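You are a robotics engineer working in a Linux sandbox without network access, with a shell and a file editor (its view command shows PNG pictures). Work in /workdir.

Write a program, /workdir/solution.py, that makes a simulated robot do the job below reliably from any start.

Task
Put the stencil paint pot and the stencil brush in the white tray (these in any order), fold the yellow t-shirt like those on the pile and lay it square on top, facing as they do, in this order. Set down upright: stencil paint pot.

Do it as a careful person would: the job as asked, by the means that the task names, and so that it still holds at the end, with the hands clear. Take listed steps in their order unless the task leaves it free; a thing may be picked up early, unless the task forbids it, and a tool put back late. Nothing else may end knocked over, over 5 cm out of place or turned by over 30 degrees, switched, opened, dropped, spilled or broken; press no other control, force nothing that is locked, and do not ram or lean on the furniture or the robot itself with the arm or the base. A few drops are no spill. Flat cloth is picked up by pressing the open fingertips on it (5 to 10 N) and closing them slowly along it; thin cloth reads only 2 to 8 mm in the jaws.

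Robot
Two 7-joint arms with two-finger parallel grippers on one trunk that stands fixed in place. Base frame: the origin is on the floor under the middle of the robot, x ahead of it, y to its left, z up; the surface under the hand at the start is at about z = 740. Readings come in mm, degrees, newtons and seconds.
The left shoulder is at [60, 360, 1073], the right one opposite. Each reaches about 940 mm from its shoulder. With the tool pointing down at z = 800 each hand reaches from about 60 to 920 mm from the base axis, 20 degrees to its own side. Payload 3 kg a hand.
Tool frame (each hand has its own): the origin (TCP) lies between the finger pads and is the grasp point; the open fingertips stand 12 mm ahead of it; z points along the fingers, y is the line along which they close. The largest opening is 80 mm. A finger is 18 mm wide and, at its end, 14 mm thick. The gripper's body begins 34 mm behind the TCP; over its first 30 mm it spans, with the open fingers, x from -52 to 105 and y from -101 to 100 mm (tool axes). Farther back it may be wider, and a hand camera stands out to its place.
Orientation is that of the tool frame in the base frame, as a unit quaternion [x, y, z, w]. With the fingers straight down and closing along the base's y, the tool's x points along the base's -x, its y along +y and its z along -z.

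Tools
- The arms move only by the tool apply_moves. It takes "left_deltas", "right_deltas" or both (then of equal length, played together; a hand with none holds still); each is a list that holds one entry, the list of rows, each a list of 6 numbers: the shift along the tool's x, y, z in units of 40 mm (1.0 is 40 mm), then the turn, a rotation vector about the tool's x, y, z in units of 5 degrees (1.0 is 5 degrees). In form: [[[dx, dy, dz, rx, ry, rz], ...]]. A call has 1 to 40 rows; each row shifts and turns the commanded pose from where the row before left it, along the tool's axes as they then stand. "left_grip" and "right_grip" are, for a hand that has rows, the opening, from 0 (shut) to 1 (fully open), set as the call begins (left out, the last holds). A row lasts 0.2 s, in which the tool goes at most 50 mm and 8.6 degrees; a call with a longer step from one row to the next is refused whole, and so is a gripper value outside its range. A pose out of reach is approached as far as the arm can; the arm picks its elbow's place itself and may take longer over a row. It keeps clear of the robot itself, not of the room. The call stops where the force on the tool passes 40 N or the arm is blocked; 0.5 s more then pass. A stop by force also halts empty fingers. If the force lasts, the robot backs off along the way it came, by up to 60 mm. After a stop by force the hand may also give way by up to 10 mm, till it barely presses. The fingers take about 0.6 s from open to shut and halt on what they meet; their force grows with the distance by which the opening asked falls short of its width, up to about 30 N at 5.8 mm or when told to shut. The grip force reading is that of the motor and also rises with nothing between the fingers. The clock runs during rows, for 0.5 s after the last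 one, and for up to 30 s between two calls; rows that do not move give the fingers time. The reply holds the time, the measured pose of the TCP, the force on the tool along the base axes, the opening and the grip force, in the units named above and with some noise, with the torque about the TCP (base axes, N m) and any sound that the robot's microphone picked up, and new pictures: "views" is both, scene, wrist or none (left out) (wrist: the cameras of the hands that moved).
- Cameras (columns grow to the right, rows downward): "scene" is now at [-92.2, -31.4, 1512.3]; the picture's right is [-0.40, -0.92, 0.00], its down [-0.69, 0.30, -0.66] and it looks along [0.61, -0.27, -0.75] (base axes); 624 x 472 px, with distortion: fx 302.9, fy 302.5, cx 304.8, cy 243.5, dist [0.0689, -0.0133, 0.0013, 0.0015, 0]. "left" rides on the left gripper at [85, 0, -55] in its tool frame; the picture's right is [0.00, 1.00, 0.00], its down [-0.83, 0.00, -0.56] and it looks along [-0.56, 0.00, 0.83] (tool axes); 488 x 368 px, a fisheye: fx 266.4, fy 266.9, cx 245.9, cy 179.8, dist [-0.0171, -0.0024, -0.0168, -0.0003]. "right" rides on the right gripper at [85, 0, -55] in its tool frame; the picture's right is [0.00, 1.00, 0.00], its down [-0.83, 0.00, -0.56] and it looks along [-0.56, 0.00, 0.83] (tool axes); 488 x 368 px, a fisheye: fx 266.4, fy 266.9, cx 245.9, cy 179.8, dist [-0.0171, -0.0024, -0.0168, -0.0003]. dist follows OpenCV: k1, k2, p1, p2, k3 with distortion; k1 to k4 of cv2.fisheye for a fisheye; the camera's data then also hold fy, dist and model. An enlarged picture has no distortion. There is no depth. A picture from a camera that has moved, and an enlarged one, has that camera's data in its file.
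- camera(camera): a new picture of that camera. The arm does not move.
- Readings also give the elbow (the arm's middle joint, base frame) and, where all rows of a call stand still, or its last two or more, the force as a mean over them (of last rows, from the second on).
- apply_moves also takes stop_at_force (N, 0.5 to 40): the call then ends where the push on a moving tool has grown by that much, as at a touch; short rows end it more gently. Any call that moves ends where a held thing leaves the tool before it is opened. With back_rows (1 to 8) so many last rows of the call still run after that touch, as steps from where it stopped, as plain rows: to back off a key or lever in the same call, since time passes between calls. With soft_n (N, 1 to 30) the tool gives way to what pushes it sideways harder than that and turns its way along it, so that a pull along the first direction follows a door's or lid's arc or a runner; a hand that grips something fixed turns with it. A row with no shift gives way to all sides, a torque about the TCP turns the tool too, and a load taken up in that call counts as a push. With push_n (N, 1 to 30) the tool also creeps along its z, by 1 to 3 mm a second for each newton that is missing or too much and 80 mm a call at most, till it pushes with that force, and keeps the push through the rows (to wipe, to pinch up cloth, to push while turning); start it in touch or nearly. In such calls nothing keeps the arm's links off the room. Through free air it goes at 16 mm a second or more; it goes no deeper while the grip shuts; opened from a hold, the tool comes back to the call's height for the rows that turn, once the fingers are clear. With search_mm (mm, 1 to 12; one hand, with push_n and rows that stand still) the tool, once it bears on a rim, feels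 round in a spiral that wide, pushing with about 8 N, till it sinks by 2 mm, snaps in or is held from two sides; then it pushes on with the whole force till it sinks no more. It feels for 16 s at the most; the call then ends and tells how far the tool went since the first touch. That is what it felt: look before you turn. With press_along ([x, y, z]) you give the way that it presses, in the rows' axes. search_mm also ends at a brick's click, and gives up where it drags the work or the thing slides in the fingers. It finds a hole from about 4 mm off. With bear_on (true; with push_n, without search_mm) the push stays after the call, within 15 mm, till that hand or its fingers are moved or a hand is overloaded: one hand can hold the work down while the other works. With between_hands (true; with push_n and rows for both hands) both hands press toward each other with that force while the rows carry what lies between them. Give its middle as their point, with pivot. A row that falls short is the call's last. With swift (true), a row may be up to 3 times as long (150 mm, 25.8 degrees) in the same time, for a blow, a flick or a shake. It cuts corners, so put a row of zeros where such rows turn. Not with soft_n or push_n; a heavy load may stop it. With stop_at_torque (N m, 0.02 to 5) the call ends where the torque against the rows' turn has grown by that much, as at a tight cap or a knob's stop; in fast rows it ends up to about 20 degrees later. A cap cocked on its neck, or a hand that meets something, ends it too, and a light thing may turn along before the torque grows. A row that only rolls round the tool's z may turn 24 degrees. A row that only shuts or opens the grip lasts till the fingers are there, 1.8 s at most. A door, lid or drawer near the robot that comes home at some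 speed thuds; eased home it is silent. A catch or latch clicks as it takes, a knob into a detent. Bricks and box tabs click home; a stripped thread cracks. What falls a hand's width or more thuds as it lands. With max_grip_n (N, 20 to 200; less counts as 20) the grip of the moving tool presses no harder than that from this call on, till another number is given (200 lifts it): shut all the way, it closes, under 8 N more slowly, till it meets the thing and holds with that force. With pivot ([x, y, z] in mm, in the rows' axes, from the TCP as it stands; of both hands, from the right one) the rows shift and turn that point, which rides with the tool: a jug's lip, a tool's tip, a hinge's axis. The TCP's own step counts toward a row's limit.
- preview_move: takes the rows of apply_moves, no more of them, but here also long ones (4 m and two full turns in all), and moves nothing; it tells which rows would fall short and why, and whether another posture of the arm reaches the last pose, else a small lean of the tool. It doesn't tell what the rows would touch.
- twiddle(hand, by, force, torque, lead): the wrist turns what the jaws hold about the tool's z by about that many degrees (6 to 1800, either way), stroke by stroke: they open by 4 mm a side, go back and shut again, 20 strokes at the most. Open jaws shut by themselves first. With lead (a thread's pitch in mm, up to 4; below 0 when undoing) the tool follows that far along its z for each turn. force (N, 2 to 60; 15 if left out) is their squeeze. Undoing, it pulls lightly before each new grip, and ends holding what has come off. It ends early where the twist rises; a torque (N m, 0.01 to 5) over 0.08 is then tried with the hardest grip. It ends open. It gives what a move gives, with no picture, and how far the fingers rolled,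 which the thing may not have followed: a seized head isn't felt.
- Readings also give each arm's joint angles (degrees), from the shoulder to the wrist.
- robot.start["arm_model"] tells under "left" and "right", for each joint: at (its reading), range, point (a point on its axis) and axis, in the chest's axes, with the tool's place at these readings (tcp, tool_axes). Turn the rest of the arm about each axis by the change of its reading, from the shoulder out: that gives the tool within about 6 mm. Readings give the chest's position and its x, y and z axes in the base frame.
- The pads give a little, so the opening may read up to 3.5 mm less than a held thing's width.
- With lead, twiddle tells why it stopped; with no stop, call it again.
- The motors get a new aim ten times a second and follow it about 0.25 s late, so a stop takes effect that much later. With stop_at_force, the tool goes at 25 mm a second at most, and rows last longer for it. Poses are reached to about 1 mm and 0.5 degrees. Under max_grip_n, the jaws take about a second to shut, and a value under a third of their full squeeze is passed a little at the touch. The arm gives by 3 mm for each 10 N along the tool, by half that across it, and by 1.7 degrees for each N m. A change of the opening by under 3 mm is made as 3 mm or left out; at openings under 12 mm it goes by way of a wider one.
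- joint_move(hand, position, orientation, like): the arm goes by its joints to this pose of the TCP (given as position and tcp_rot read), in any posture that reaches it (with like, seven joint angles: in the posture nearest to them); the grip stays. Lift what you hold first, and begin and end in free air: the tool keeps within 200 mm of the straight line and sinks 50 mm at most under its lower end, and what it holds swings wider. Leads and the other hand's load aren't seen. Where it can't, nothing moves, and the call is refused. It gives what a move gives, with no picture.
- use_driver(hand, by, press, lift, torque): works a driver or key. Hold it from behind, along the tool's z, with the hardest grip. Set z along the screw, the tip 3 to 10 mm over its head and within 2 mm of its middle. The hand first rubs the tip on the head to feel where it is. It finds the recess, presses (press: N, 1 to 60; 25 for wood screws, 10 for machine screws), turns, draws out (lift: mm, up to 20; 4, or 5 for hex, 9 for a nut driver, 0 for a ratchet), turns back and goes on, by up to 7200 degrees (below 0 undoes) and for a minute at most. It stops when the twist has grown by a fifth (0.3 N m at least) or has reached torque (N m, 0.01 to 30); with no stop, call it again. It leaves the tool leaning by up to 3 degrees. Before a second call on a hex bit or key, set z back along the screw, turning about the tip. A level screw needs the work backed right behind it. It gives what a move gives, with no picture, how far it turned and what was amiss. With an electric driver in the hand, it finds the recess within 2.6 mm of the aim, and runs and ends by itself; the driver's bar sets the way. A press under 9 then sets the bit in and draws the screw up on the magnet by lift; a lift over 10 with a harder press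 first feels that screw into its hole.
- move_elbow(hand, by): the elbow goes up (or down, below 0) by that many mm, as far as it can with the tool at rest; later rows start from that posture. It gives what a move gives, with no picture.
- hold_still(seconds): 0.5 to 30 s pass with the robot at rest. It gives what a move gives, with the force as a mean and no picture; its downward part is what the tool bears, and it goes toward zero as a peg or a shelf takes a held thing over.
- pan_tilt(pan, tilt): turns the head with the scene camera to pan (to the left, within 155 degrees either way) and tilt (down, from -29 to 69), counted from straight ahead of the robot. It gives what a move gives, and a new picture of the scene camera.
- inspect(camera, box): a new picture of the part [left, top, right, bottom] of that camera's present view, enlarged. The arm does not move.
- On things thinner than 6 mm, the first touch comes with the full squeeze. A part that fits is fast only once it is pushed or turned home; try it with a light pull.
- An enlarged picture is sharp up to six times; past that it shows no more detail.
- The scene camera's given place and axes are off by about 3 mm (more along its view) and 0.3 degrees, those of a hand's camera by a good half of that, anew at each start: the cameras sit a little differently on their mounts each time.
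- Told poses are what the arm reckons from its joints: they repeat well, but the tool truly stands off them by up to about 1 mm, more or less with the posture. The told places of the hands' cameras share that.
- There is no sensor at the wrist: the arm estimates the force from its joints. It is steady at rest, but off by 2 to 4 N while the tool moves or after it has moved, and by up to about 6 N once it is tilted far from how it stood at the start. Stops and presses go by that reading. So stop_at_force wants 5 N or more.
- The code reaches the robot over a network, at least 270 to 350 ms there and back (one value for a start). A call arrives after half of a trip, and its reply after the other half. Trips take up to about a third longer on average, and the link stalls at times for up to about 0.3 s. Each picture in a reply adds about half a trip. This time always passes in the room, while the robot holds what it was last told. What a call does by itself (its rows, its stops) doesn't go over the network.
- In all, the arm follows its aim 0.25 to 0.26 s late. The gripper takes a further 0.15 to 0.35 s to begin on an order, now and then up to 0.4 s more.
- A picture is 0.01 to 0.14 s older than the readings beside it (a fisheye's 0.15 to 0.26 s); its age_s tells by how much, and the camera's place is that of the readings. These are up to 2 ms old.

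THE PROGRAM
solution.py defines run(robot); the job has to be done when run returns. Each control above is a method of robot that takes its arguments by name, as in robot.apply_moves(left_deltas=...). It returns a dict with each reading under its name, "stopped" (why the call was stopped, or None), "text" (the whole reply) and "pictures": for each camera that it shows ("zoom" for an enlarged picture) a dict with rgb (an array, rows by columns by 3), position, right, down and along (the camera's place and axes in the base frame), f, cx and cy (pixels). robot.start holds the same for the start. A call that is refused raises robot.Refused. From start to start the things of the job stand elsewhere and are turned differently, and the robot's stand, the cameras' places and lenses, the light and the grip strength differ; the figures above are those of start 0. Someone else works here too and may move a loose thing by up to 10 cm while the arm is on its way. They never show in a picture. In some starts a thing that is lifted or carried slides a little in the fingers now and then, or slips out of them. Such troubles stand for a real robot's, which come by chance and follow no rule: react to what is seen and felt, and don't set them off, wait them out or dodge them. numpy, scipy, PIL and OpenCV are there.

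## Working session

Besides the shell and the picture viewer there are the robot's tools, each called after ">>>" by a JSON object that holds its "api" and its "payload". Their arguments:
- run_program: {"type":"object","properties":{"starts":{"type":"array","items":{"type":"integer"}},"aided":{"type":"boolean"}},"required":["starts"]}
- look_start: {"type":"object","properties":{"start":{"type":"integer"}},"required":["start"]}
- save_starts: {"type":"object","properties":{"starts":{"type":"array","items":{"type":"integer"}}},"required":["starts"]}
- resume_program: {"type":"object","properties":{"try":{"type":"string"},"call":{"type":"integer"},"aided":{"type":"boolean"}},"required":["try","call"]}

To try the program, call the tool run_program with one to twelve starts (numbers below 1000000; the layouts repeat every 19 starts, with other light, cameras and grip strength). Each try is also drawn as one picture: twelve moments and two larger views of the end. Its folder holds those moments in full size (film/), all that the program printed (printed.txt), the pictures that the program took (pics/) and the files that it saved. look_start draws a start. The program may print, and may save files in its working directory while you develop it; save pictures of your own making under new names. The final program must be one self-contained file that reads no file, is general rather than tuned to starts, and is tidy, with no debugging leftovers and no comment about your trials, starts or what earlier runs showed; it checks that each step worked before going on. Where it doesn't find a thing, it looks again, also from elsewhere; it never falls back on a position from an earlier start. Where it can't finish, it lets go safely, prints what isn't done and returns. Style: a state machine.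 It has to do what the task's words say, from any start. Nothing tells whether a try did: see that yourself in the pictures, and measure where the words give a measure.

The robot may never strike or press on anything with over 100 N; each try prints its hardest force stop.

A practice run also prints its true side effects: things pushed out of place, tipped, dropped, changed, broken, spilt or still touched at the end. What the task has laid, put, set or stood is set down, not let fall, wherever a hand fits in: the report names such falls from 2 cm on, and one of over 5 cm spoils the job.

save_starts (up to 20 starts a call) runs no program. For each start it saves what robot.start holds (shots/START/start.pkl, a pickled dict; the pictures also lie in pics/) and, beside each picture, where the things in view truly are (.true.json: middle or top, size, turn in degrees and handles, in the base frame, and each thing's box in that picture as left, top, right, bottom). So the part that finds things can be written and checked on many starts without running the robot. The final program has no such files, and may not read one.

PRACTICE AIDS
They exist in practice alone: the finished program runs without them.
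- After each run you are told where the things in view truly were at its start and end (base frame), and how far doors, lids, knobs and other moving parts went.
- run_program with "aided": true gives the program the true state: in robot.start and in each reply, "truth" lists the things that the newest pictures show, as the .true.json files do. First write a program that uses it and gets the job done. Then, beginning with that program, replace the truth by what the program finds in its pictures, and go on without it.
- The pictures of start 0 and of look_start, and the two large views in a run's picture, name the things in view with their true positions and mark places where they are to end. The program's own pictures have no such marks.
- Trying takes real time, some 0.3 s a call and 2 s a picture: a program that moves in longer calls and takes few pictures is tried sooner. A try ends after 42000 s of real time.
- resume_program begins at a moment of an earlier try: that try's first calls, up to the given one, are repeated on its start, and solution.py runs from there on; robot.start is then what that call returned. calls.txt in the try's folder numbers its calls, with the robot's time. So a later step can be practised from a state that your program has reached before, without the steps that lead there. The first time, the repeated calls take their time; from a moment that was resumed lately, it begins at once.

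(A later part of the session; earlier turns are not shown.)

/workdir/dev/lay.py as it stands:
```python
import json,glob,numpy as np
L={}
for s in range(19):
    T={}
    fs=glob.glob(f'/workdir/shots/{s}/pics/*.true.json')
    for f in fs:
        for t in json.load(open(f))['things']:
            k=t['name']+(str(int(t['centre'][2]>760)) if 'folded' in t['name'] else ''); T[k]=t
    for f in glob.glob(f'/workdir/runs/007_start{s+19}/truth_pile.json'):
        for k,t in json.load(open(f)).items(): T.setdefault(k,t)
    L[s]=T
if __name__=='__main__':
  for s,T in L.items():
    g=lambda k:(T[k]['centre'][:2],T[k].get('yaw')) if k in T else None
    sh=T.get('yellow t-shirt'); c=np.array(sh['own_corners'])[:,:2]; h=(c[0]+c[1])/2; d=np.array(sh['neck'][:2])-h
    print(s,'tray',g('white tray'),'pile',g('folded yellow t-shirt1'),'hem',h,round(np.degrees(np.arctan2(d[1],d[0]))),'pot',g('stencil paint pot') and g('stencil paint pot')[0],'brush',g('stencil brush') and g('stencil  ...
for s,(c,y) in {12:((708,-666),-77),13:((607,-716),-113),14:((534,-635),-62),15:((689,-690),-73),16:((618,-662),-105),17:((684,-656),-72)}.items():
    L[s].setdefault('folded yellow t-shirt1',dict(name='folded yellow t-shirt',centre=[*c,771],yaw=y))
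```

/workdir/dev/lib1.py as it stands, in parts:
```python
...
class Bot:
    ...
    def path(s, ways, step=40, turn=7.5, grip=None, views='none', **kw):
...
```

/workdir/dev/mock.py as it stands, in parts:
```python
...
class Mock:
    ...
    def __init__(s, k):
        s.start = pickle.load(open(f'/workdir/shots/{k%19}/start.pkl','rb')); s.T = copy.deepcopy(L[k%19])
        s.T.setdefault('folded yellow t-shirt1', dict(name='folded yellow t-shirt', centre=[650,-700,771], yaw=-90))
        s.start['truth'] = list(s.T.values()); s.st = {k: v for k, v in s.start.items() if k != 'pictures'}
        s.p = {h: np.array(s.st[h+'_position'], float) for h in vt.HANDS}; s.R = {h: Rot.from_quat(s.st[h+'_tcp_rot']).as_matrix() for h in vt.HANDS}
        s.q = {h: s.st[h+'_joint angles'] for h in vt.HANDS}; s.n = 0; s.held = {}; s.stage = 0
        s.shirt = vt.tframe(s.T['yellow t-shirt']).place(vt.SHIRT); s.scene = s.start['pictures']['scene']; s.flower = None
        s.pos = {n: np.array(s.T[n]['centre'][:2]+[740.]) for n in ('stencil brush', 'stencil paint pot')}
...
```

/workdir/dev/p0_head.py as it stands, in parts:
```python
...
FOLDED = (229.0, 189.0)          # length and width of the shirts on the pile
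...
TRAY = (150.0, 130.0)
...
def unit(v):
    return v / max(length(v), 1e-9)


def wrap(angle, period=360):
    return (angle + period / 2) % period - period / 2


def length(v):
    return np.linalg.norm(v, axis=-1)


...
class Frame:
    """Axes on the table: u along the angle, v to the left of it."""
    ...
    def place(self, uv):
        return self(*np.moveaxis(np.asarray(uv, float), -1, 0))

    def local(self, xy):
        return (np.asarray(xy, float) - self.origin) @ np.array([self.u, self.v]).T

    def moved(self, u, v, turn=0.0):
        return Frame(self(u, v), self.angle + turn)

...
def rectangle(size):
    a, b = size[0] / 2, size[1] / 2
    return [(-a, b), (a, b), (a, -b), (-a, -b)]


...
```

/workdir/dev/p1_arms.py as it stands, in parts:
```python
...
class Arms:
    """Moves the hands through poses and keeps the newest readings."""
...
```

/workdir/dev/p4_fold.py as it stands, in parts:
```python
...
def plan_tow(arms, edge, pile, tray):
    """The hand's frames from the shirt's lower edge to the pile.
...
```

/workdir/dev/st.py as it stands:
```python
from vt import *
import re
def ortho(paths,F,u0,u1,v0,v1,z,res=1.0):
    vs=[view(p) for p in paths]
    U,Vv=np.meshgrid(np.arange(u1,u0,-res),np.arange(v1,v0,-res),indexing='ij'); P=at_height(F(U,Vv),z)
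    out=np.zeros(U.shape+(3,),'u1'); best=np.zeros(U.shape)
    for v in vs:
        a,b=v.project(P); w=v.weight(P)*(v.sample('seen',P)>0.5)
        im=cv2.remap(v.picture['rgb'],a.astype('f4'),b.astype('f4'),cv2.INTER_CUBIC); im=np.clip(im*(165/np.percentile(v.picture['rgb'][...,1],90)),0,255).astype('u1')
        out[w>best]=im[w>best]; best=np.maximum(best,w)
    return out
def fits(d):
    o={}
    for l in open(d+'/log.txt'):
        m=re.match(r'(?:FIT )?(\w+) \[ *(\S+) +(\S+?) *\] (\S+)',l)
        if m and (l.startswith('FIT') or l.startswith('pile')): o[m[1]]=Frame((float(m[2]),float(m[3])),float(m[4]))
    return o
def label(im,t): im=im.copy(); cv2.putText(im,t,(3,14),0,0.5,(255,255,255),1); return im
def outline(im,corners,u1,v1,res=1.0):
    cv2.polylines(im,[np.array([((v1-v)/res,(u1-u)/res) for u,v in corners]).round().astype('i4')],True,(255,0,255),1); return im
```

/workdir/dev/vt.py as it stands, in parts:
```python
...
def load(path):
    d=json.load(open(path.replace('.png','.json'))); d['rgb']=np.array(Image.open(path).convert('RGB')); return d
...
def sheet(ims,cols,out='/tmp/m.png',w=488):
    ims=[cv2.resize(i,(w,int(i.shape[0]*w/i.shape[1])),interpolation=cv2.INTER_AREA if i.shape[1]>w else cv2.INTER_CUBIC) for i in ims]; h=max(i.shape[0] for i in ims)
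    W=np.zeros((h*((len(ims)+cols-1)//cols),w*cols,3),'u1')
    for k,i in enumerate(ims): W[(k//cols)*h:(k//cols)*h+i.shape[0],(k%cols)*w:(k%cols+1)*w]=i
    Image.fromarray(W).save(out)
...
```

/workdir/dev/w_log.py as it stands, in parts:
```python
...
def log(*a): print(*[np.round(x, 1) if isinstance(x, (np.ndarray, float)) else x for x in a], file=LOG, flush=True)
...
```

```bash
cd /workdir/dev; cp old/p4_021.py p4_fold.py; cp old/p5_021.py p5_job.py; cat vt.py | head -30; grep -E '^(FIT|pile|tow|STATE line|STATE turn|RAISED)' ../runs/021_start138/log.txt; sed -n '/STATE line_up/,$p' ../runs/021_start138/log.txt | cut -c1-150; python3 - <<'E'
import sys; sys.path.insert(0,'/workdir/dev')
from lay import L
for k in range(19):
    t=L[k].get('folded yellow t-shirt1'); y=L[k]['white tray']; print(k, t and (t['centre'][:2], t['yaw']+90), y['centre'][:2], y['yaw'])
E
```

```text
import json,glob,sys,time
from PIL import Image
src=''.join(open(f'/workdir/dev/{n}.py').read() for n in ('p0_head','p1_arms','p2_see','p3_find','p4_fold'))
DBG=0
exec(src)
def load(path):
    d=json.load(open(path.replace('.png','.json'))); d['rgb']=np.array(Image.open(path).convert('RGB')); return d
def view(path): return View(load(path), on_hand=('left.png' in path or 'right.png' in path))
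def labels(v):
    o=np.zeros(v.clear.shape+(3,),'u1')
    for n,c in (('seen',(90,90,90)),('table',(0,110,110)),('yellow',(255,220,0)),('wood',(170,90,30)),('red',(255,0,0)),('white',(255,255,255))): o[v.masks[n]>0]=c
    return o
def draw(v,pts,z,im=None,c=(255,0,255)):
    im=v.picture['rgb'].copy() if im is None else im
    a,b=v.project(at_height(pts,z) if np.shape(pts)[-1]==2 else pts)
    for x,y in zip(a.ravel(),b.ravel()): cv2.circle(im,(int(round(x)),int(round(y))),1,c,-1)
    return im
def sheet(ims,cols,out='/tmp/m.png',w=488):
    ims=[cv2.resize(i,(w,int(i.shape[0]*w/i.shape[1])),interpolation=cv2.INTER_AREA if i.shape[1]>w else cv2.INTER_CUBIC) for i in ims]; h=max(i.shape[0] for i in ims)
    W=np.zeros((h*((len(ims)+cols-1)//cols),w*cols,3),'u1')
    for k,i in enumerate(ims): W[(k//cols)*h:(k//cols)*h+i.shape[0],(k%cols)*w:(k%cols+1)*w]=i
    Image.fromarray(W).save(out)
def tframe(t):
    c = np.array(t['own_corners'])[:, :2]; h = (c[0]+c[1])/2
    return Frame(h, bearing(np.array(t['neck'][:2])-h))
FIT A [396.   46.8] -54.8
FIT B [412.1  58.1] -55.8
FIT package [ 531.3 -121.2] -56.4
pile [ 624.9 -530.3] -10.8
tow start [561.   21.7] -21.0
STATE line_up
STATE line_up
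STATE turn_over
STATE line_up
   64 apply t 179.2 w3286 | r 543 -97 768 -56 0 0 F2.6 gap 80.0 q [ 16  33  11 -15  23] el [-278 1295] 
   65 apply t 180.8 w3351 | r 544 -98 765 -56 0 -0 F3.9 gap 80.0 q [ 16  33  10 -15  23] el [-277 1294] 
   66 apply t 183.5 w3573 | r 560 45 763 -21 -0 0 F4.6 gap 80.0 q [ 22  45  17 -21  36] el [-231 1240] 
   67 apply t 184.8 w3679 | r 559 46 842 -21 -0 0 F0.7 gap 80.0 q [ 21  36  20 -17  42] el [-247 1284] 
   68 apply t 188.6 w3686 | r 556 -15 1025 82 0 -0 F0.5 gap 80.0 q [ -7  16  45 -14  59] el [-320 1359]  right
   69 joint t 191.1 w3690 | r 556 -15 1025 82 0 -0 F-0.2 gap 80.0 q [31 12  4 -1 58] el [-279 1365] 
   fit [563.4  15.2] -25.5 [222.7 181.9] agree 0.95
TRUTH {'name': 'yellow t-shirt', 'centre': [556.0, 22.0, 752.0], 'corners': [[436.0, -21.0, 749.0], [608.0, -102.0, 767.0], [690.0, 49.0, 744.0], [515
STATE line_up
TRUTH {'name': 'yellow t-shirt', 'centre': [556.0, 22.0, 752.0], 'corners': [[436.0, -21.0, 749.0], [608.0, -102.0, 767.0], [690.0, 49.0, 744.0], [515
STATE turn_over
   70 apply t 193.4 w3708 | r 474 58 766 64 5 -3 F1.0 gap 45.0 q [ 45  36   1 -15  25] el [-181 1280] 
   71 apply t 194.9 w3782 | r 474 58 759 65 5 -3 F1.3 gap 45.0 q [ 45  37   0 -15  24] el [-179 1275] 
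   72 apply t 198.0 w3997 | r 475 57 757 64 6 -2 F7.0 gap 4.2 q [ 45  37   0 -15  24] el [-178 1274] 
   73 apply t 199.8 w4122 | r 487 52 824 65 -0 -0 F0.7 gap 4.1 q [36 30  8 -7 34] el [-218 1307] 
   74 apply t 205.1 w4442 | r 858 -126 820 65 10 13 F-0.3 gap 4.0 q [10 69  9  3 49] el [-291 1112]  right
STATE tow
   75 apply t 214.2 w5013 | r 531 -512 814 -101 11 -2 F1.8 gap 3.9 q [  5  21 -17  41  10] el [-367 1341] 
   76 apply t 215.7 w5065 | r 530 -512 814 -101 11 -2 F0.9 gap 29.9 q [  5  21 -17  41  10] el [-367 1341] 
   77 apply t 217.5 w5112 | r 531 -512 950 -101 0 -0 F0.1 gap 29.9 q [ 24   1 -41   1  42] el [-382 1387] 
STATE check_pile
   78 apply t 222.2 w5123 | r 588 -550 1050 29 0 0 F-0.3 gap 80.0 q [ 16   4 -37   3  59] el [-383 1383]  right
   79 joint t 224.5 w5127 | r 588 -551 1051 29 0 -0 F0.4 gap 80.0 q [-13   3  -7   0  59] el [-392 1384] 
   fit [ 620.  -539.2] -18.8 [232.5 188.1] agree 0.85
TRUTH {'name': 'yellow t-shirt', 'centre': [607.0, -542.0, 795.0], 'corners': [[500.0, -593.0, 814.0], [712.0, -639.0, 796.0], [716.0, -465.0, 791.0],
0 ([572.0, -803.0], -22.0) [755.0, 33.0] -117.0
1 ([541.0, -590.0], -25.0) [764.0, 139.0] -107.0
2 ([610.0, -667.0], -14.0) [802.0, 236.0] -57.0
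3 ([781.0, -737.0], -2.0) [819.0, 114.0] -71.0
4 ([690.0, -726.0], 27.0) [805.0, 196.0] -98.0
5 ([624.0, -537.0], -10.0) [725.0, 159.0] -73.0
6 ([729.0, -769.0], -13.0) [731.0, 85.0] -172.0
7 ([524.0, -647.0], 7.0) [799.0, 147.0] 121.0
8 ([616.0, -688.0], -5.0) [739.0, 60.0] -83.0
9 ([693.0, -669.0], 34.0) [711.0, 219.0] -81.0
10 ([554.0, -647.0], 32.0) [725.0, 143.0] -78.0
11 ([625.0, -636.0], 14.0) [767.0, 199.0] -112.0
12 ([708, -666], 13) [719.0, 193.0] -69.0
13 ([607, -716], -23) [683.0, 113.0] -79.0
14 ([534, -635], 28) [681.0, 295.0] -145.0
15 ([689, -690], 17) [826.0, 153.0] -79.0
16 ([618, -662], -15) [646.0, 127.0] -155.0
17 ([684, -656], 18) [744.0, 296.0] 160.0
18 ([583.0, -522.0], -1.0) [774.0, 205.0] -103.0
```

```bash
cd /workdir/dev; cat > t30.py <<'E'
# tow paths of a run in the pile frame, with the result
from st import *
from lay import L
import sys,pickle,ast
class R: pass
ims=[]
for d in sorted(glob.glob(f'/workdir/runs/{sys.argv[1]}_*')):
    k=int(d.split('start')[-1]); r=R(); r.start=pickle.load(open(f'/workdir/shots/{k%19}/start.pkl','rb')); a=Arms(r)
    F=fits(d); P=F['pile']; t=L[k%19]['white tray']; T=Frame(t['centre'][:2],t['yaw'])
    S,way=plan_tow(a,F['package'],225,P,T,230)
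    t=ast.literal_eval([l for l in open(d+'/log.txt') if l.startswith('TRUTH')][-1][6:])
    im=np.zeros((420,520,3),'u1')
    def pl(p,c,cl=False): cv2.polylines(im,[np.array([((850-v)/2.2,(450-u)/2.2) for u,v in P.local(p)]).round().astype('i4')],cl,c,1)
    pl(P.place(rectangle(FOLDED)),(255,255,0),True); pl(T.place(rectangle(TRAY)),(255,255,255),True); pl(S.place(rectangle(FOLDED)),(0,255,255),True)
    way=[S.moved(112+ROLL,0)]+way; pl([f.origin for f in way],(255,0,0))
    c=way[0](-165,0); C=[c]
    for f,g in zip(way,way[1:]):
        pl([g(0,-20),g(0,20)],(255,0,0))
        for s in np.linspace(0,1,10):
            h=f.origin+s*(g.origin-f.origin)
            if length(h-c)>165: c=h-165*unit(h-c)
            C.append(c)
    pl(C,(0,255,0)); pl(np.array(t['corners'])[:,:2],(255,0,255),True)
    cv2.putText(im,f"{k} neck {P.local(t['neck'][:2]).round()} top {t['top_z']}",(3,20),0,0.7,(255,255,255),1); ims.append(im)
sheet(ims,4,w=400)
E
rm -f /tmp/m.png; python3 t30.py 021
```

```text
(no output)
```

View /tmp/m.png

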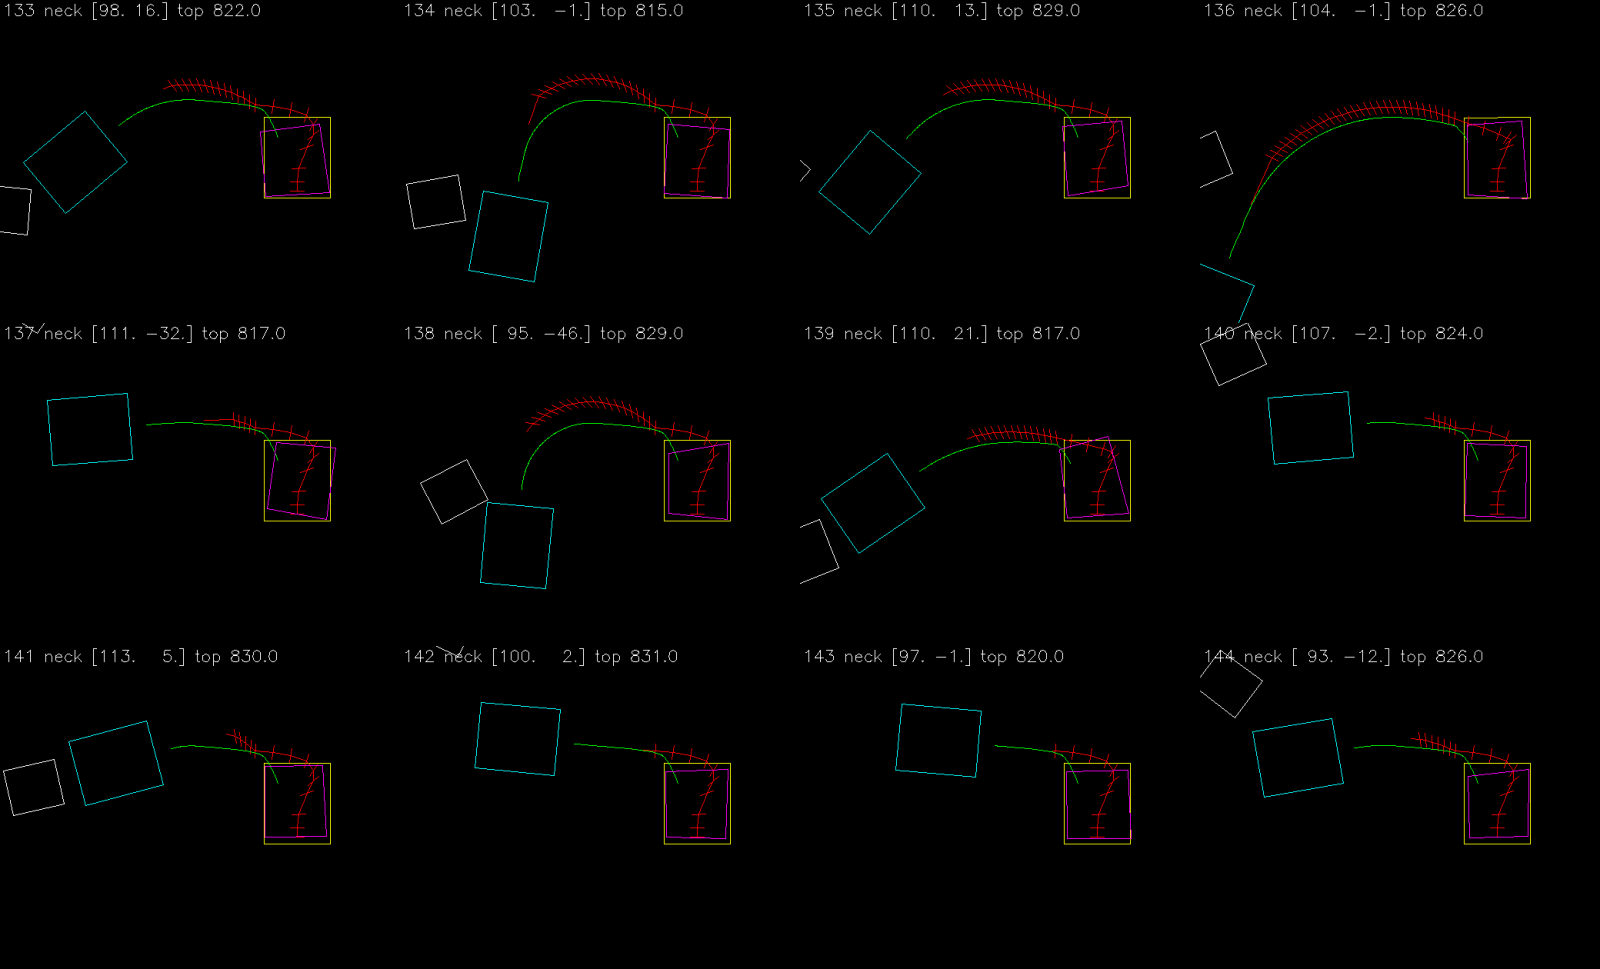

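```bash
cd /workdir/dev; cat > t31.py <<'E'
from st import *
import sys
ims=[]
for k in (145,147,149,151,153,155):
    d=f'/workdir/runs/025_start{k}'; Z=sorted(glob.glob(d+'/pics/*zoom*.png'))[:3]
    off=[l for l in open(d+'/log.txt') if l.startswith('OFF first')]
    print(k,[l.strip() for l in open(d+'/log.txt') if l.startswith('VARIANT')][:1],off[0].strip() if off else '')
    for z in Z: ims.append(label(load(z)['rgb'],str(k)))
sheet(ims,6,w=260)
E
rm -f /tmp/m.png; python3 t31.py
```

```text
145 ['VARIANT 0 28.0 tow 80.0'] OFF first centre [-6.8 -7.6] neck [110.1  -9.1] top 824.0 open 0.3 slab [-10.5   2.6] -80.0
147 ['VARIANT 2 28.0 tow 55.0'] OFF first centre [-5.4 -1. ] neck [112.6  11.8] top 826.0 open 0.3 slab [-9.2  4.5] -65.0
149 ['VARIANT 4 -25.0 tow 80.0'] OFF first centre [-0.1 -1.6] neck [111.9  -9.2] top 823.0 open 0.3 slab [-4.1 -5.8] -106.0
151 ['VARIANT 6 28.0 tow 55.0'] OFF first centre [5.7 1.4] neck [115.7   4.3] top 821.0 open 0.3 slab [-9.2 -2. ] -93.0
153 ['VARIANT 8 28.0 tow 80.0'] OFF first centre [5.3 0.7] neck [111.3   0.6] top 828.0 open 0.3 slab [-11.7  -3.2] -118.0
155 ['VARIANT 10 -25.0 tow 55.0'] OFF first centre [-13.1  13.2] neck [108.5  23.2] top 818.0 open 0.3 slab [-3.3 -2.4] -92.0
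```

View /tmp/m.png

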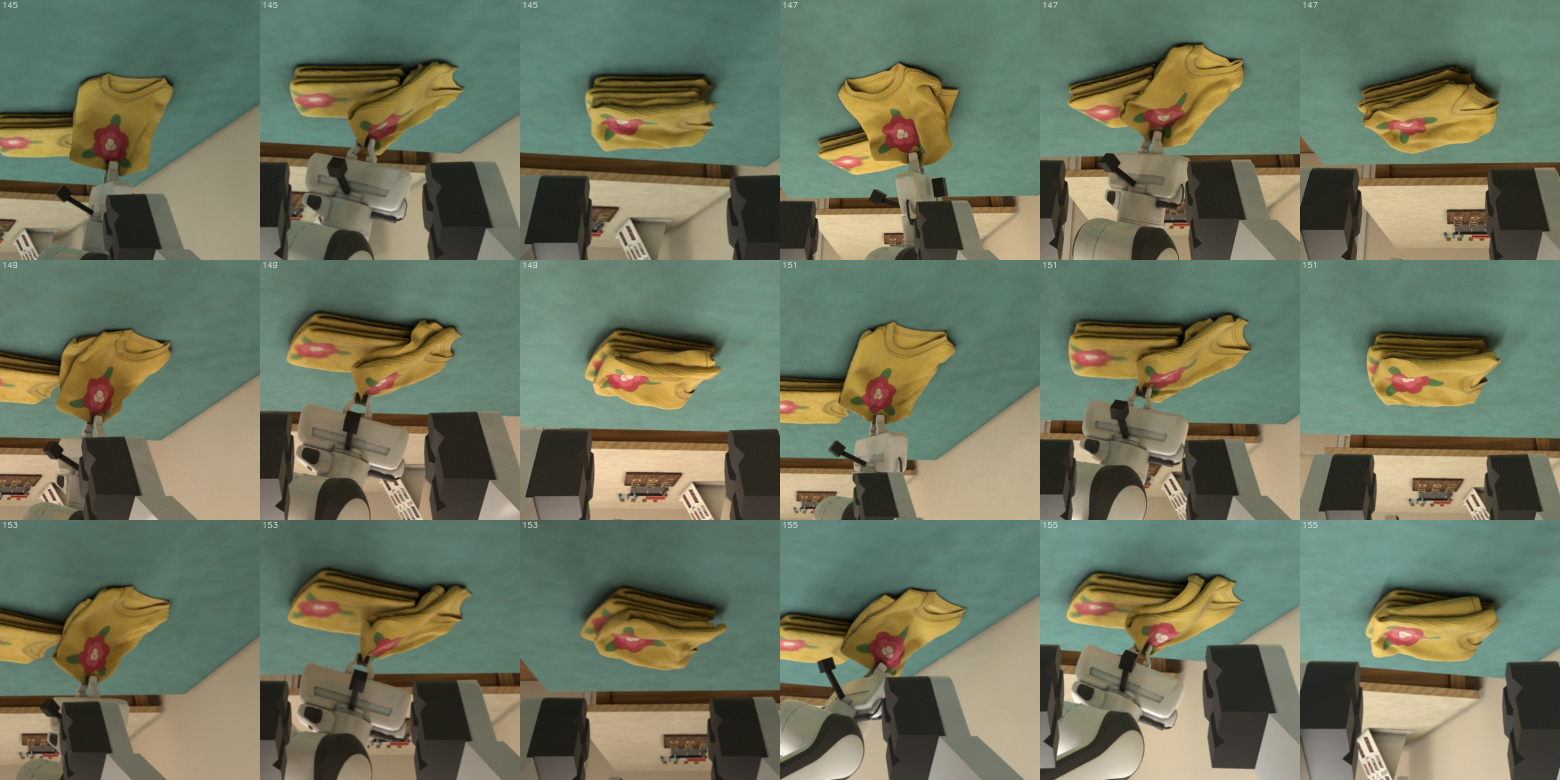

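```bash
cd /workdir/dev; cat > t32.py <<'E'
from st import *
import sys
ims=[]
for k in (145,147,149,151,153,155):
    d=f'/workdir/runs/025_start{k}'; F=fits(d); P=sorted(glob.glob(d+'/pics/*_right.png'))
    ims.append(label(ortho([P[-3]],F['turned'],-150,150,-150,150,760,res=1.0),str(k)))
    ims.append(outline(ortho([P[-2]],F['pile'],-150,150,-150,150,800,res=1.0),rectangle(FOLDED),150,150))
sheet(ims,6,w=260)
E
rm -f /tmp/m.png; python3 t32.py; python3 - <<'E'
import json,glob,ast,sys
sys.path.insert(0,'/workdir/dev')
from st import *
from lay import L
for k in (145,147,149,151,153,155):
    d=f'/workdir/runs/025_start{k}'; P=fits(d)['pile']
    print(k,[ (n[-1],P.local(t['centre'][:2]).round(),round(wrap(t['yaw']+90-P.angle))) for n,t in L[k%19].items() if 'folded' in n])
E
```

```text
145 [('1', array([0., 1.]), -1)]
147 [('1', array([-2.,  4.]), 0)]
149 [('1', array([-1., -6.]), 0)]
151 [('1', array([-3., -2.]), 0), ('0', array([7., 0.]), -2)]
153 [('1', array([-1., -4.]), 1), ('0', array([4., 5.]), -2)]
155 [('1', array([-3., -2.]), 1), ('0', array([ 7., -1.]), -2)]
```

View /tmp/m.png

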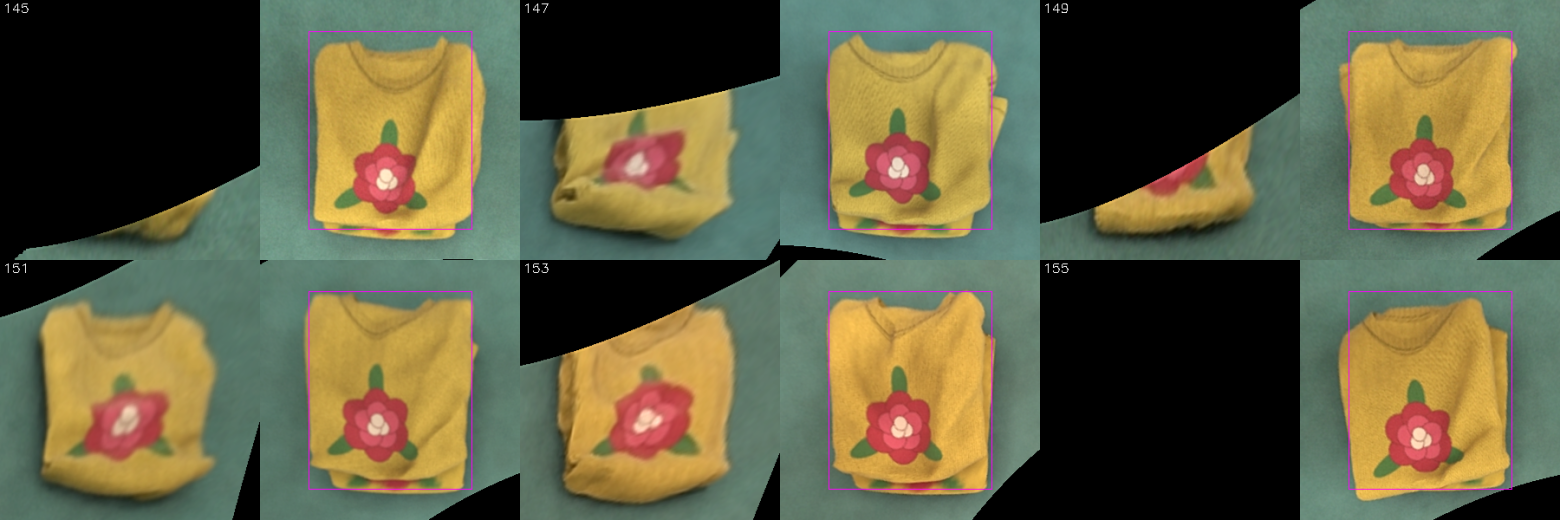

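```bash
cd /workdir/dev; python3 - <<'E'
import ast,sys,glob
from st import *
for d in sorted(glob.glob('/workdir/runs/021_*')):
    T=[ast.literal_eval(l[6:]) for l in open(d+'/log.txt') if l.startswith('TRUTH {')]
    P=fits(d)['pile']
    def sz(t):
        c=np.array(t['corners'])[:,:2]; return [int(length(c[i]-c[i-1])) for i in range(4)]
    print(d[-3:], 'strip',T[0]['top_z']-740,'pack',T[1]['top_z']-740, sz(T[1]), 'final',T[-1]['top_z']-782, 'cz',T[-1]['centre'][2]-782, P.local(np.array(T[-1]['corners'])[:,:2]).round().astype(int).tolist(), [int(c[2]-782) for c in T[-1]['corners']])
E
ls ../runs/021_start143; cat ../runs/021_start143/printed.txt | head; python3 -c "
import json;d=json.load(open('/workdir/shots/0/pics/000_scene.true.json'))
for t in (d if isinstance(d,list) else d.get('things',d)): print(t)" 2>&1 | cut -c1-420
```

```text
133 strip 35.0 pack 35.0 [190, 204, 178, 199] final 40.0 cz 11.0 [[-101, -92], [95, -64], [73, 107], [-112, 90]] [25, 1, -4, 32]
134 strip 39.0 pack 33.0 [185, 203, 171, 206] final 33.0 cz 11.0 [[-116, -84], [81, -93], [96, 84], [-103, 95]] [15, 9, 14, 16]
135 strip 29.0 pack 54.0 [182, 206, 177, 180] final 47.0 cz 13.0 [[-80, -87], [104, -70], [89, 99], [-108, 84]] [41, 17, 2, 23]
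136 strip 34.0 pack 34.0 [175, 202, 180, 199] final 44.0 cz 11.0 [[-117, -84], [106, -70], [94, 87], [-107, 85]] [20, 6, 6, 25]
137 strip 25.0 pack 40.0 [175, 197, 175, 197] final 35.0 cz 11.0 [[-81, 86], [-111, -83], [94, -108], [109, 60]] [19, 15, 7, 9]
138 strip 30.0 pack 46.0 [180, 193, 175, 198] final 47.0 cz 13.0 [[-111, -85], [106, -90], [77, 81], [-94, 83]] [32, 14, 9, 20]
139 strip 36.0 pack 37.0 [176, 202, 178, 200] final 35.0 cz 12.0 [[-93, -90], [126, -29], [89, 108], [-108, 86]] [11, 1, 1, 24]
140 strip 30.0 pack 40.0 [185, 196, 183, 191] final 42.0 cz 13.0 [[-99, 93], [-106, -82], [98, -84], [107, 87]] [14, 28, 11, 10]
141 strip 36.0 pack 38.0 [189, 200, 171, 204] final 48.0 cz 13.0 [[-92, -82], [109, -71], [106, 93], [-96, 92]] [34, 10, 4, 9]
142 strip 30.0 pack 37.0 [173, 198, 169, 206] final 49.0 cz 12.0 [[-97, 88], [-100, -80], [98, -86], [91, 90]] [33, 31, 13, 9]
143 strip 37.0 pack 49.0 [175, 201, 173, 198] final 38.0 cz 14.0 [[-101, 88], [-100, -96], [97, -88], [92, 88]] [16, 10, 9, 12]
144 strip 26.0 pack 55.0 [178, 203, 165, 193] final 44.0 cz 15.0 [[-98, 80], [-93, -87], [98, -89], [79, 85]] [24, 31, 32, 10]
calls.txt
film
film.png
log.txt
pics
printed.txt
solution.py
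Done.
{'name': 'stencil paint pot', 'centre': [577.0, 27.0, 766.0], 'size': [42.0, 42.0, 52.0], 'yaw': 112.0, 'tilt': 0, 'foot_top_z': [740.0, 792.0], 'box': [191, 251, 209, 272]}
{'name': 'white tray inside', 'top': [755.0, 33.0, 744.0], 'size': [136.0, 116.0], 'yaw': -117.0}
{'name': 'stencil brush', 'centre': [429.0, -153.0, 782.0], 'size': [27.0, 27.0, 84.0], 'yaw': -145.0, 'tilt': 0, 'foot_top_z': [740.0, 824.0], 'box': [266, 264, 277, 287]}
{'name': 'yellow t-shirt', 'centre': [659.0, -396.0, 742.0], 'corners': [[423.0, -236.0, 742.0], [432.0, -569.0, 742.0], [781.0, -645.0, 743.0], [767.0, -140.0, 743.0]], 'top_z': 748.0, 'own_corners': [[423.0, -236.0, 742.0], [432.0, -569.0, 742.0], [781.0, -645.0, 743.0], [767.0, -140.0, 743.0]], 'lies_open': 1.0, 'neck': [862.0, -390.0, 742.0], 'box': [238, 178, 388, 276]}
{'name': 'white tray', 'centre': [755.0, 33.0, 760.0], 'size': [150.0, 130.0, 40.0], 'yaw': -117.0, 'tilt': 0, 'foot_top_z': [740.0, 780.0], 'box': [160, 208, 216, 244]}
```

```bash
cd /workdir/dev; cat > t33.py <<'E'
from st import *
ims=[]
for k in (133,137,138,139,142,144):
    d=f'/workdir/runs/021_start{k}'; F=fits(d)['pile']; P=sorted(glob.glob(d+'/pics/*_right.png'))
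    c=[p for p in P[:-1] if length(np.array(load(p)['position'][:2])-F.origin)<170 and abs(load(p)['position'][2]-1105)<15]
    ims.append(label(outline(ortho([c[-1]],F,-140,140,-125,125,782,res=0.7),rectangle(FOLDED),140,125,0.7),str(k)))
    ims.append(outline(ortho([P[-1]],F,-140,140,-125,125,795,res=0.7),rectangle(FOLDED),140,125,0.7))
sheet(ims,4,w=357)
E
rm -f /tmp/m.png; python3 t33.py
```

```text
(no output)
```

View /tmp/m.png

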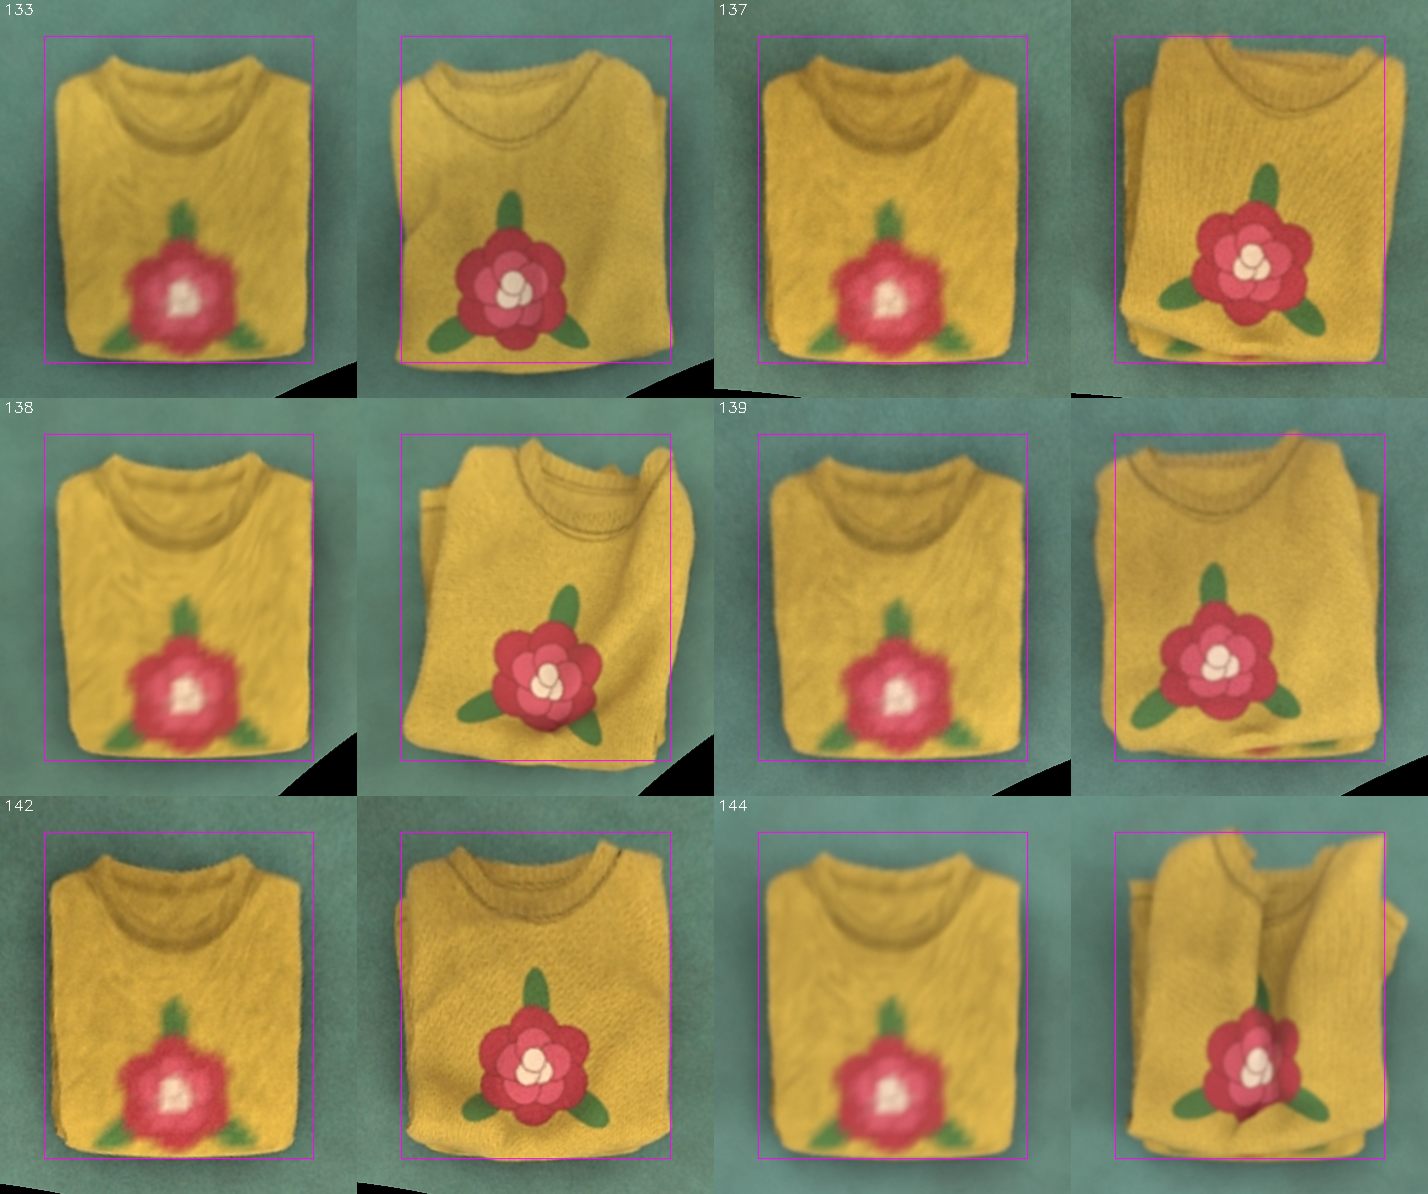

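```bash
cd /workdir/runs; for d in 026_*; do python3 - $d <<'E'
import sys,re
for l in open(sys.argv[1]+'/log.txt'):
    if l.startswith('variant') or 'SETBACK' in l: print('\n'+l.strip(), end=' ')
    m=re.findall(r'\| (\w) (\S+) (\S+) (\S+) .*? q \[([^\]]*)\] el \[([^\]]*)\]',l)
    if len(m)==2: print(f"z{m[0][3]}:{m[0][4].split()[2]}/{m[1][4].split()[2]}", end=' ')
    if 'NOTE' in l: print('SHORT', end=' ')
E
done; echo; for k in 133 137 142; do sed -n '/STATE fold_hem/,/STATE check_fold/p' 021_start$k/log.txt | python3 -c "
import sys,re
for l in sys.stdin:
    m=re.findall(r'\| (\w) (\S+) (\S+) (\S+) .*? q \[([^\]]*)\] el \[([^\]]*)\]',l)
    if len(m)==2: print(f\"z{m[0][3]}:{m[0][4].split()[2]}/{m[1][4].split()[2]}\", end=' ')
    if 'NOTE' in l: print('SHORT', end=' ')
print()"; done
```

```text
variant -55 0 15 0 z1020:20/10 z772:18/3 z772:18/3 z814:24/30 z932:32/25 z810:73/25 SHORT 
SETBACK a hand fell short of its pose 
variant -55 -8 8 6 z1020:20/-7 z772:18/0 z772:18/-1 z815:34/13 z932:60/6 z781:39/-1 z781:39/-1 z774:56/-2 
variant -55 10 -10 0 z1020:-5/-12 z772:48/9 z772:48/9 z816:61/2 z930:79/-3 z877:87/-10 SHORT 
SETBACK a hand fell short of its pose 
variant -45 0 0 0 z1021:20/11 z772:10/11 z772:10/11 z814:13/16 z932:58/14 z782:58/14 z782:58/14 z774:68/13 
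variant -55 -15 15 0 z1020:11/12 z772:18/4 z773:18/4 z815:25/32 z932:47/28 z779:28/15 z778:28/15 z774:28/14 
variant -62 -12 12 0 z1019:-6/6 z773:24/5 z773:24/5 z815:31/28 z931:35/24 z780:27/13 z780:27/13 z774:38/12 
variant -55 0 0 0 z1020:20/5 z771:22/13 z771:22/13 z815:30/19 z931:59/18 z791:60/16 SHORT z790:60/16 z785:71/15 SHORT 
SETBACK a hand fell short of its pose 
variant -55 -10 10 0 z1021:9/10 z772:19/8 z772:19/7 z816:24/26 z931:41/22 z779:26/11 z779:26/11 z774:36/10 
variant -55 -15 5 0 z1020:-1/4 z772:17/8 z772:17/8 z815:25/20 z931:25/17 z781:14/7 z781:14/7 z773:17/6 
z761:29/11 z756:28/10 z756:28/10 z813:37/17 z932:61/16 z781:41/23 z781:41/23 z774:54/22 z797:79/25 SHORT z974:95/25 z974:95/29 
z761:18/10 z757:17/10 z756:17/10 z813:25/18 z932:58/15 z791:60/15 SHORT z790:60/15 z775:73/19 z970:84/23 
z761:21/13 z756:20/12 z756:20/12 z814:28/20 z931:58/20 z782:73/18 z781:74/18 z781:73/17 SHORT z785:73/18 SHORT 
```

```bash
cd /workdir/dev; cat t29.py; cat rep.py; sed -n '/STATE fold_hem/,/STATE check_fold/p' ../runs/021_start142/log.txt | cut -c1-200; grep -h 'FIT package' ../runs/021_*/log.txt | tr '\n' ' '
```

```text
from vt import *
from lay import L
import pickle
class R: pass
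def margins_for(arms,pile,tray,obstacles,table_edge,angle,origins):
    holds = [('left', HEM_HOLD, LAID_LINE), ('right', SHOULDER_HOLD, LAID_LINE),
             ('left', *SIDE_HOLDS['left']), ('right', *SIDE_HOLDS['right']), ('right', 325, -30),
             ('left', 10, SPREAD), ('right', 10, -SPREAD), ('right', 225 - HEM_DRAG, 0),
             ('left', 410 - HEM_DRAG, SPREAD), ('right', 410 - HEM_DRAG, -SPREAD)]
    cloth = along_outline(one_side_folded(95, 95), spacing=30)[0]
    axes = Frame((0, 0), angle); edge = origins[:, None] + axes.place(cloth)
    m = [reach_margin(arms, h, origins + axes(u, v)) for h, u, v in holds]
    m += [box_distance(pile, FOLDED, edge).min(1) - 30, box_distance(tray, TRAY, edge).min(1) - 25, edge[..., 0].min(1) - table_edge - 20]
    ob=np.r_[tray_walls(tray),obstacles]
    m += [hand_room(origins + axes(*SIDE_HOLDS[h]), CLOTH_Z, angle + turn, 52, ob) - 15 for h, turn in (('left', 0), ('right', 180))]
    m += [hand_room(origins + axes(u, SPREAD), CLOTH_Z, angle - 90, 42, ob)-10 for u in (10,)]
    return np.array(m)
names='lA rA lB rB rB2 lH rH rMid lEnd rEnd pile tray edge lBroom rBroom lHroom'.split()
origins = np.stack(np.meshgrid(np.arange(250, 620, 10), np.arange(-250, 320, 10)), -1).reshape(-1, 2)
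for k in range(19):
    r=R(); r.start=pickle.load(open(f'/workdir/shots/{k}/start.pkl','rb')); a=Arms(r)
    t=L[k]['folded yellow t-shirt1']; P=Frame(t['centre'][:2],wrap(t['yaw']+90)); t=L[k]['white tray']; T=Frame(t['centre'][:2],t['yaw'])
    ob=np.array([[*(T.origin+(5,-30)),21,796],[*(T.origin+(0,48)),13,828]])
    te=find_table_edge(View(r.start['pictures']['scene'])) or 230
    out=f'{k} tray {T.origin.round()} edge {te:.0f}'
    for ang in (-65,-55,-45):
        m=margins_for(a,P,T,ob,te,ang,origins); i=m.min(0).argmax(); o=np.argsort(m[:,i])[:3]
        out+=f' | {ang} {origins[i]} {m[:,i].min():.0f} '+','.join(names[j] for j in o)
    print(out)
def edit(p, *pairs):
    p='/workdir/dev/'+p; s=open(p).read()
    for a,b in zip(pairs[::2],pairs[1::2]):
        assert s.count(a)==1, (s.count(a), a)
        s=s.replace(a,b)
    open(p,'w').write(s)
STATE fold_hem
   52 joint t 131.5 w1818 | r 622 -279 1020 124 0 -0 F-1.1 gap 24.6 q [ 1  6  8 -1 55] el [-348 1378] 
   53 apply t 137.6 w1842 | l 465 83 761 -145 -0 0 F-1.0 gap 35.4 q [  9  30  21 -32  20] el [ 297 1307] | r 352 2 761 35 -0 0 F-1.1 gap 35.7 q [ 34  26  13 -23  15] el [-227 1320] 
   54 apply t 139.1 w1898 | l 465 82 756 -145 -0 -0 F8.6 gap 35.1 q [  9  31  20 -33  19] el [ 295 1304] | r 352 2 757 35 0 -0 F5.7 gap 35.7 q [ 34  27  12 -24  14] el [-223 1317] 
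   55 apply t 141.2 w1967 | l 466 81 756 -145 0 -0 F6.7 gap 3.3 q [  9  31  20 -33  19] el [ 295 1304] | r 353 2 757 35 0 -0 F6.8 gap 2.7 q [ 35  27  12 -24  14] el [-223 1318] 
   56 apply t 142.6 w2010 | l 470 81 814 -145 -0 0 F-2.6 gap 3.3 q [  3  23  28 -25  26] el [ 312 1336] | r 352 -4 813 35 -0 0 F-1.2 gap 2.7 q [ 27  17  20 -16  21] el [-258 1352] 
   57 apply t 146.8 w2113 | l 534 -9 931 -145 0 0 F-2.0 gap 3.3 q [-15  33  58 -35  53] el [ 348 1315] | r 417 -93 932 35 -0 -0 F-0.2 gap 2.7 q [17 -4 20  2 38] el [-317 1394]  right left
   fit [346.1 147.9] -56.1 [] agree 0.72
   58 apply t 151.7 w2258 | l 636 -156 782 -146 -1 4 F-2.6 gap 3.3 q [ 15  89  73 -79  83] el [ 200 1054] | r 518 -236 779 34 -5 9 F0.7 gap 2.4 q [-6 25 18  6 21] el [-355 1327] 
   59 apply t 157.6 w2509 | l 636 -156 781 -146 -1 4 F-2.5 gap 16.5 q [ 15  89  74 -79  83] el [ 200 1054] | r 518 -236 779 34 -5 9 F0.1 gap 15.6 q [-6 25 18  6 22] el [-355 1327] 
   60 apply t 158.8 w2567 | l 638 -160 781 -146 -0 3 F-2.8 gap 16.5 q [ 15  89  73 -79  81] el [ 201 1053] | r 524 -245 778 34 -6 8 F-0.6 gap 15.6 q [-6 25 17  5 23] el [-358 1325] 
   NOTE left hand out of reach, approached as far as the arm can: row 1 (row 1: the arm would meet the other arm; short by 7.0 mm and 2.0 degrees)
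   61 apply t 160.2 w2626 | l 640 -162 785 -146 1 3 F-3.1 gap 16.5 q [ 15  89  73 -80  80] el [ 200 1055] | r 530 -255 797 34 -6 8 F-1.4 gap 15.6 q [-8 23 18  6 26] el [-361 1335] 
   NOTE left hand out of reach, approached as far as the arm can: row 1 (row 1: the arm would meet the other arm; short by 18.0 mm and 3.0 degrees)
   62 apply t 164.1 w2708 | l 519 330 1049 -85 0 -20 F-0.1 gap 16.5 q [-93  76 108 -53  78] el [ 664 1176] 
STATE check_fold
FIT package [ 525.9 -135.5] -63.1 FIT package [ 518.2 -129.7] -58.2 FIT package [ 513.1 -134.3] -53.3 FIT package [ 532.6 -126.1] -55.9 FIT package [ 526.2 -130.8] -55.8 FIT package [ 531.3 -121.2] -56.4 FIT package [ 515.1 -132.7] -54.0 FIT package [ 822.1 -130.2] -69.3 FIT package [ 527.1 -134.3] -55.7 FIT package [ 526.8 -133.2] -56.7 FIT package [ 781.4 -148.3] -81.0 FIT package [ 534.7 -132.4] -56.3 FIT package [ 528.3 -131.2] -57.0 FIT package [ 521.7 -135.2] -56.3 
```

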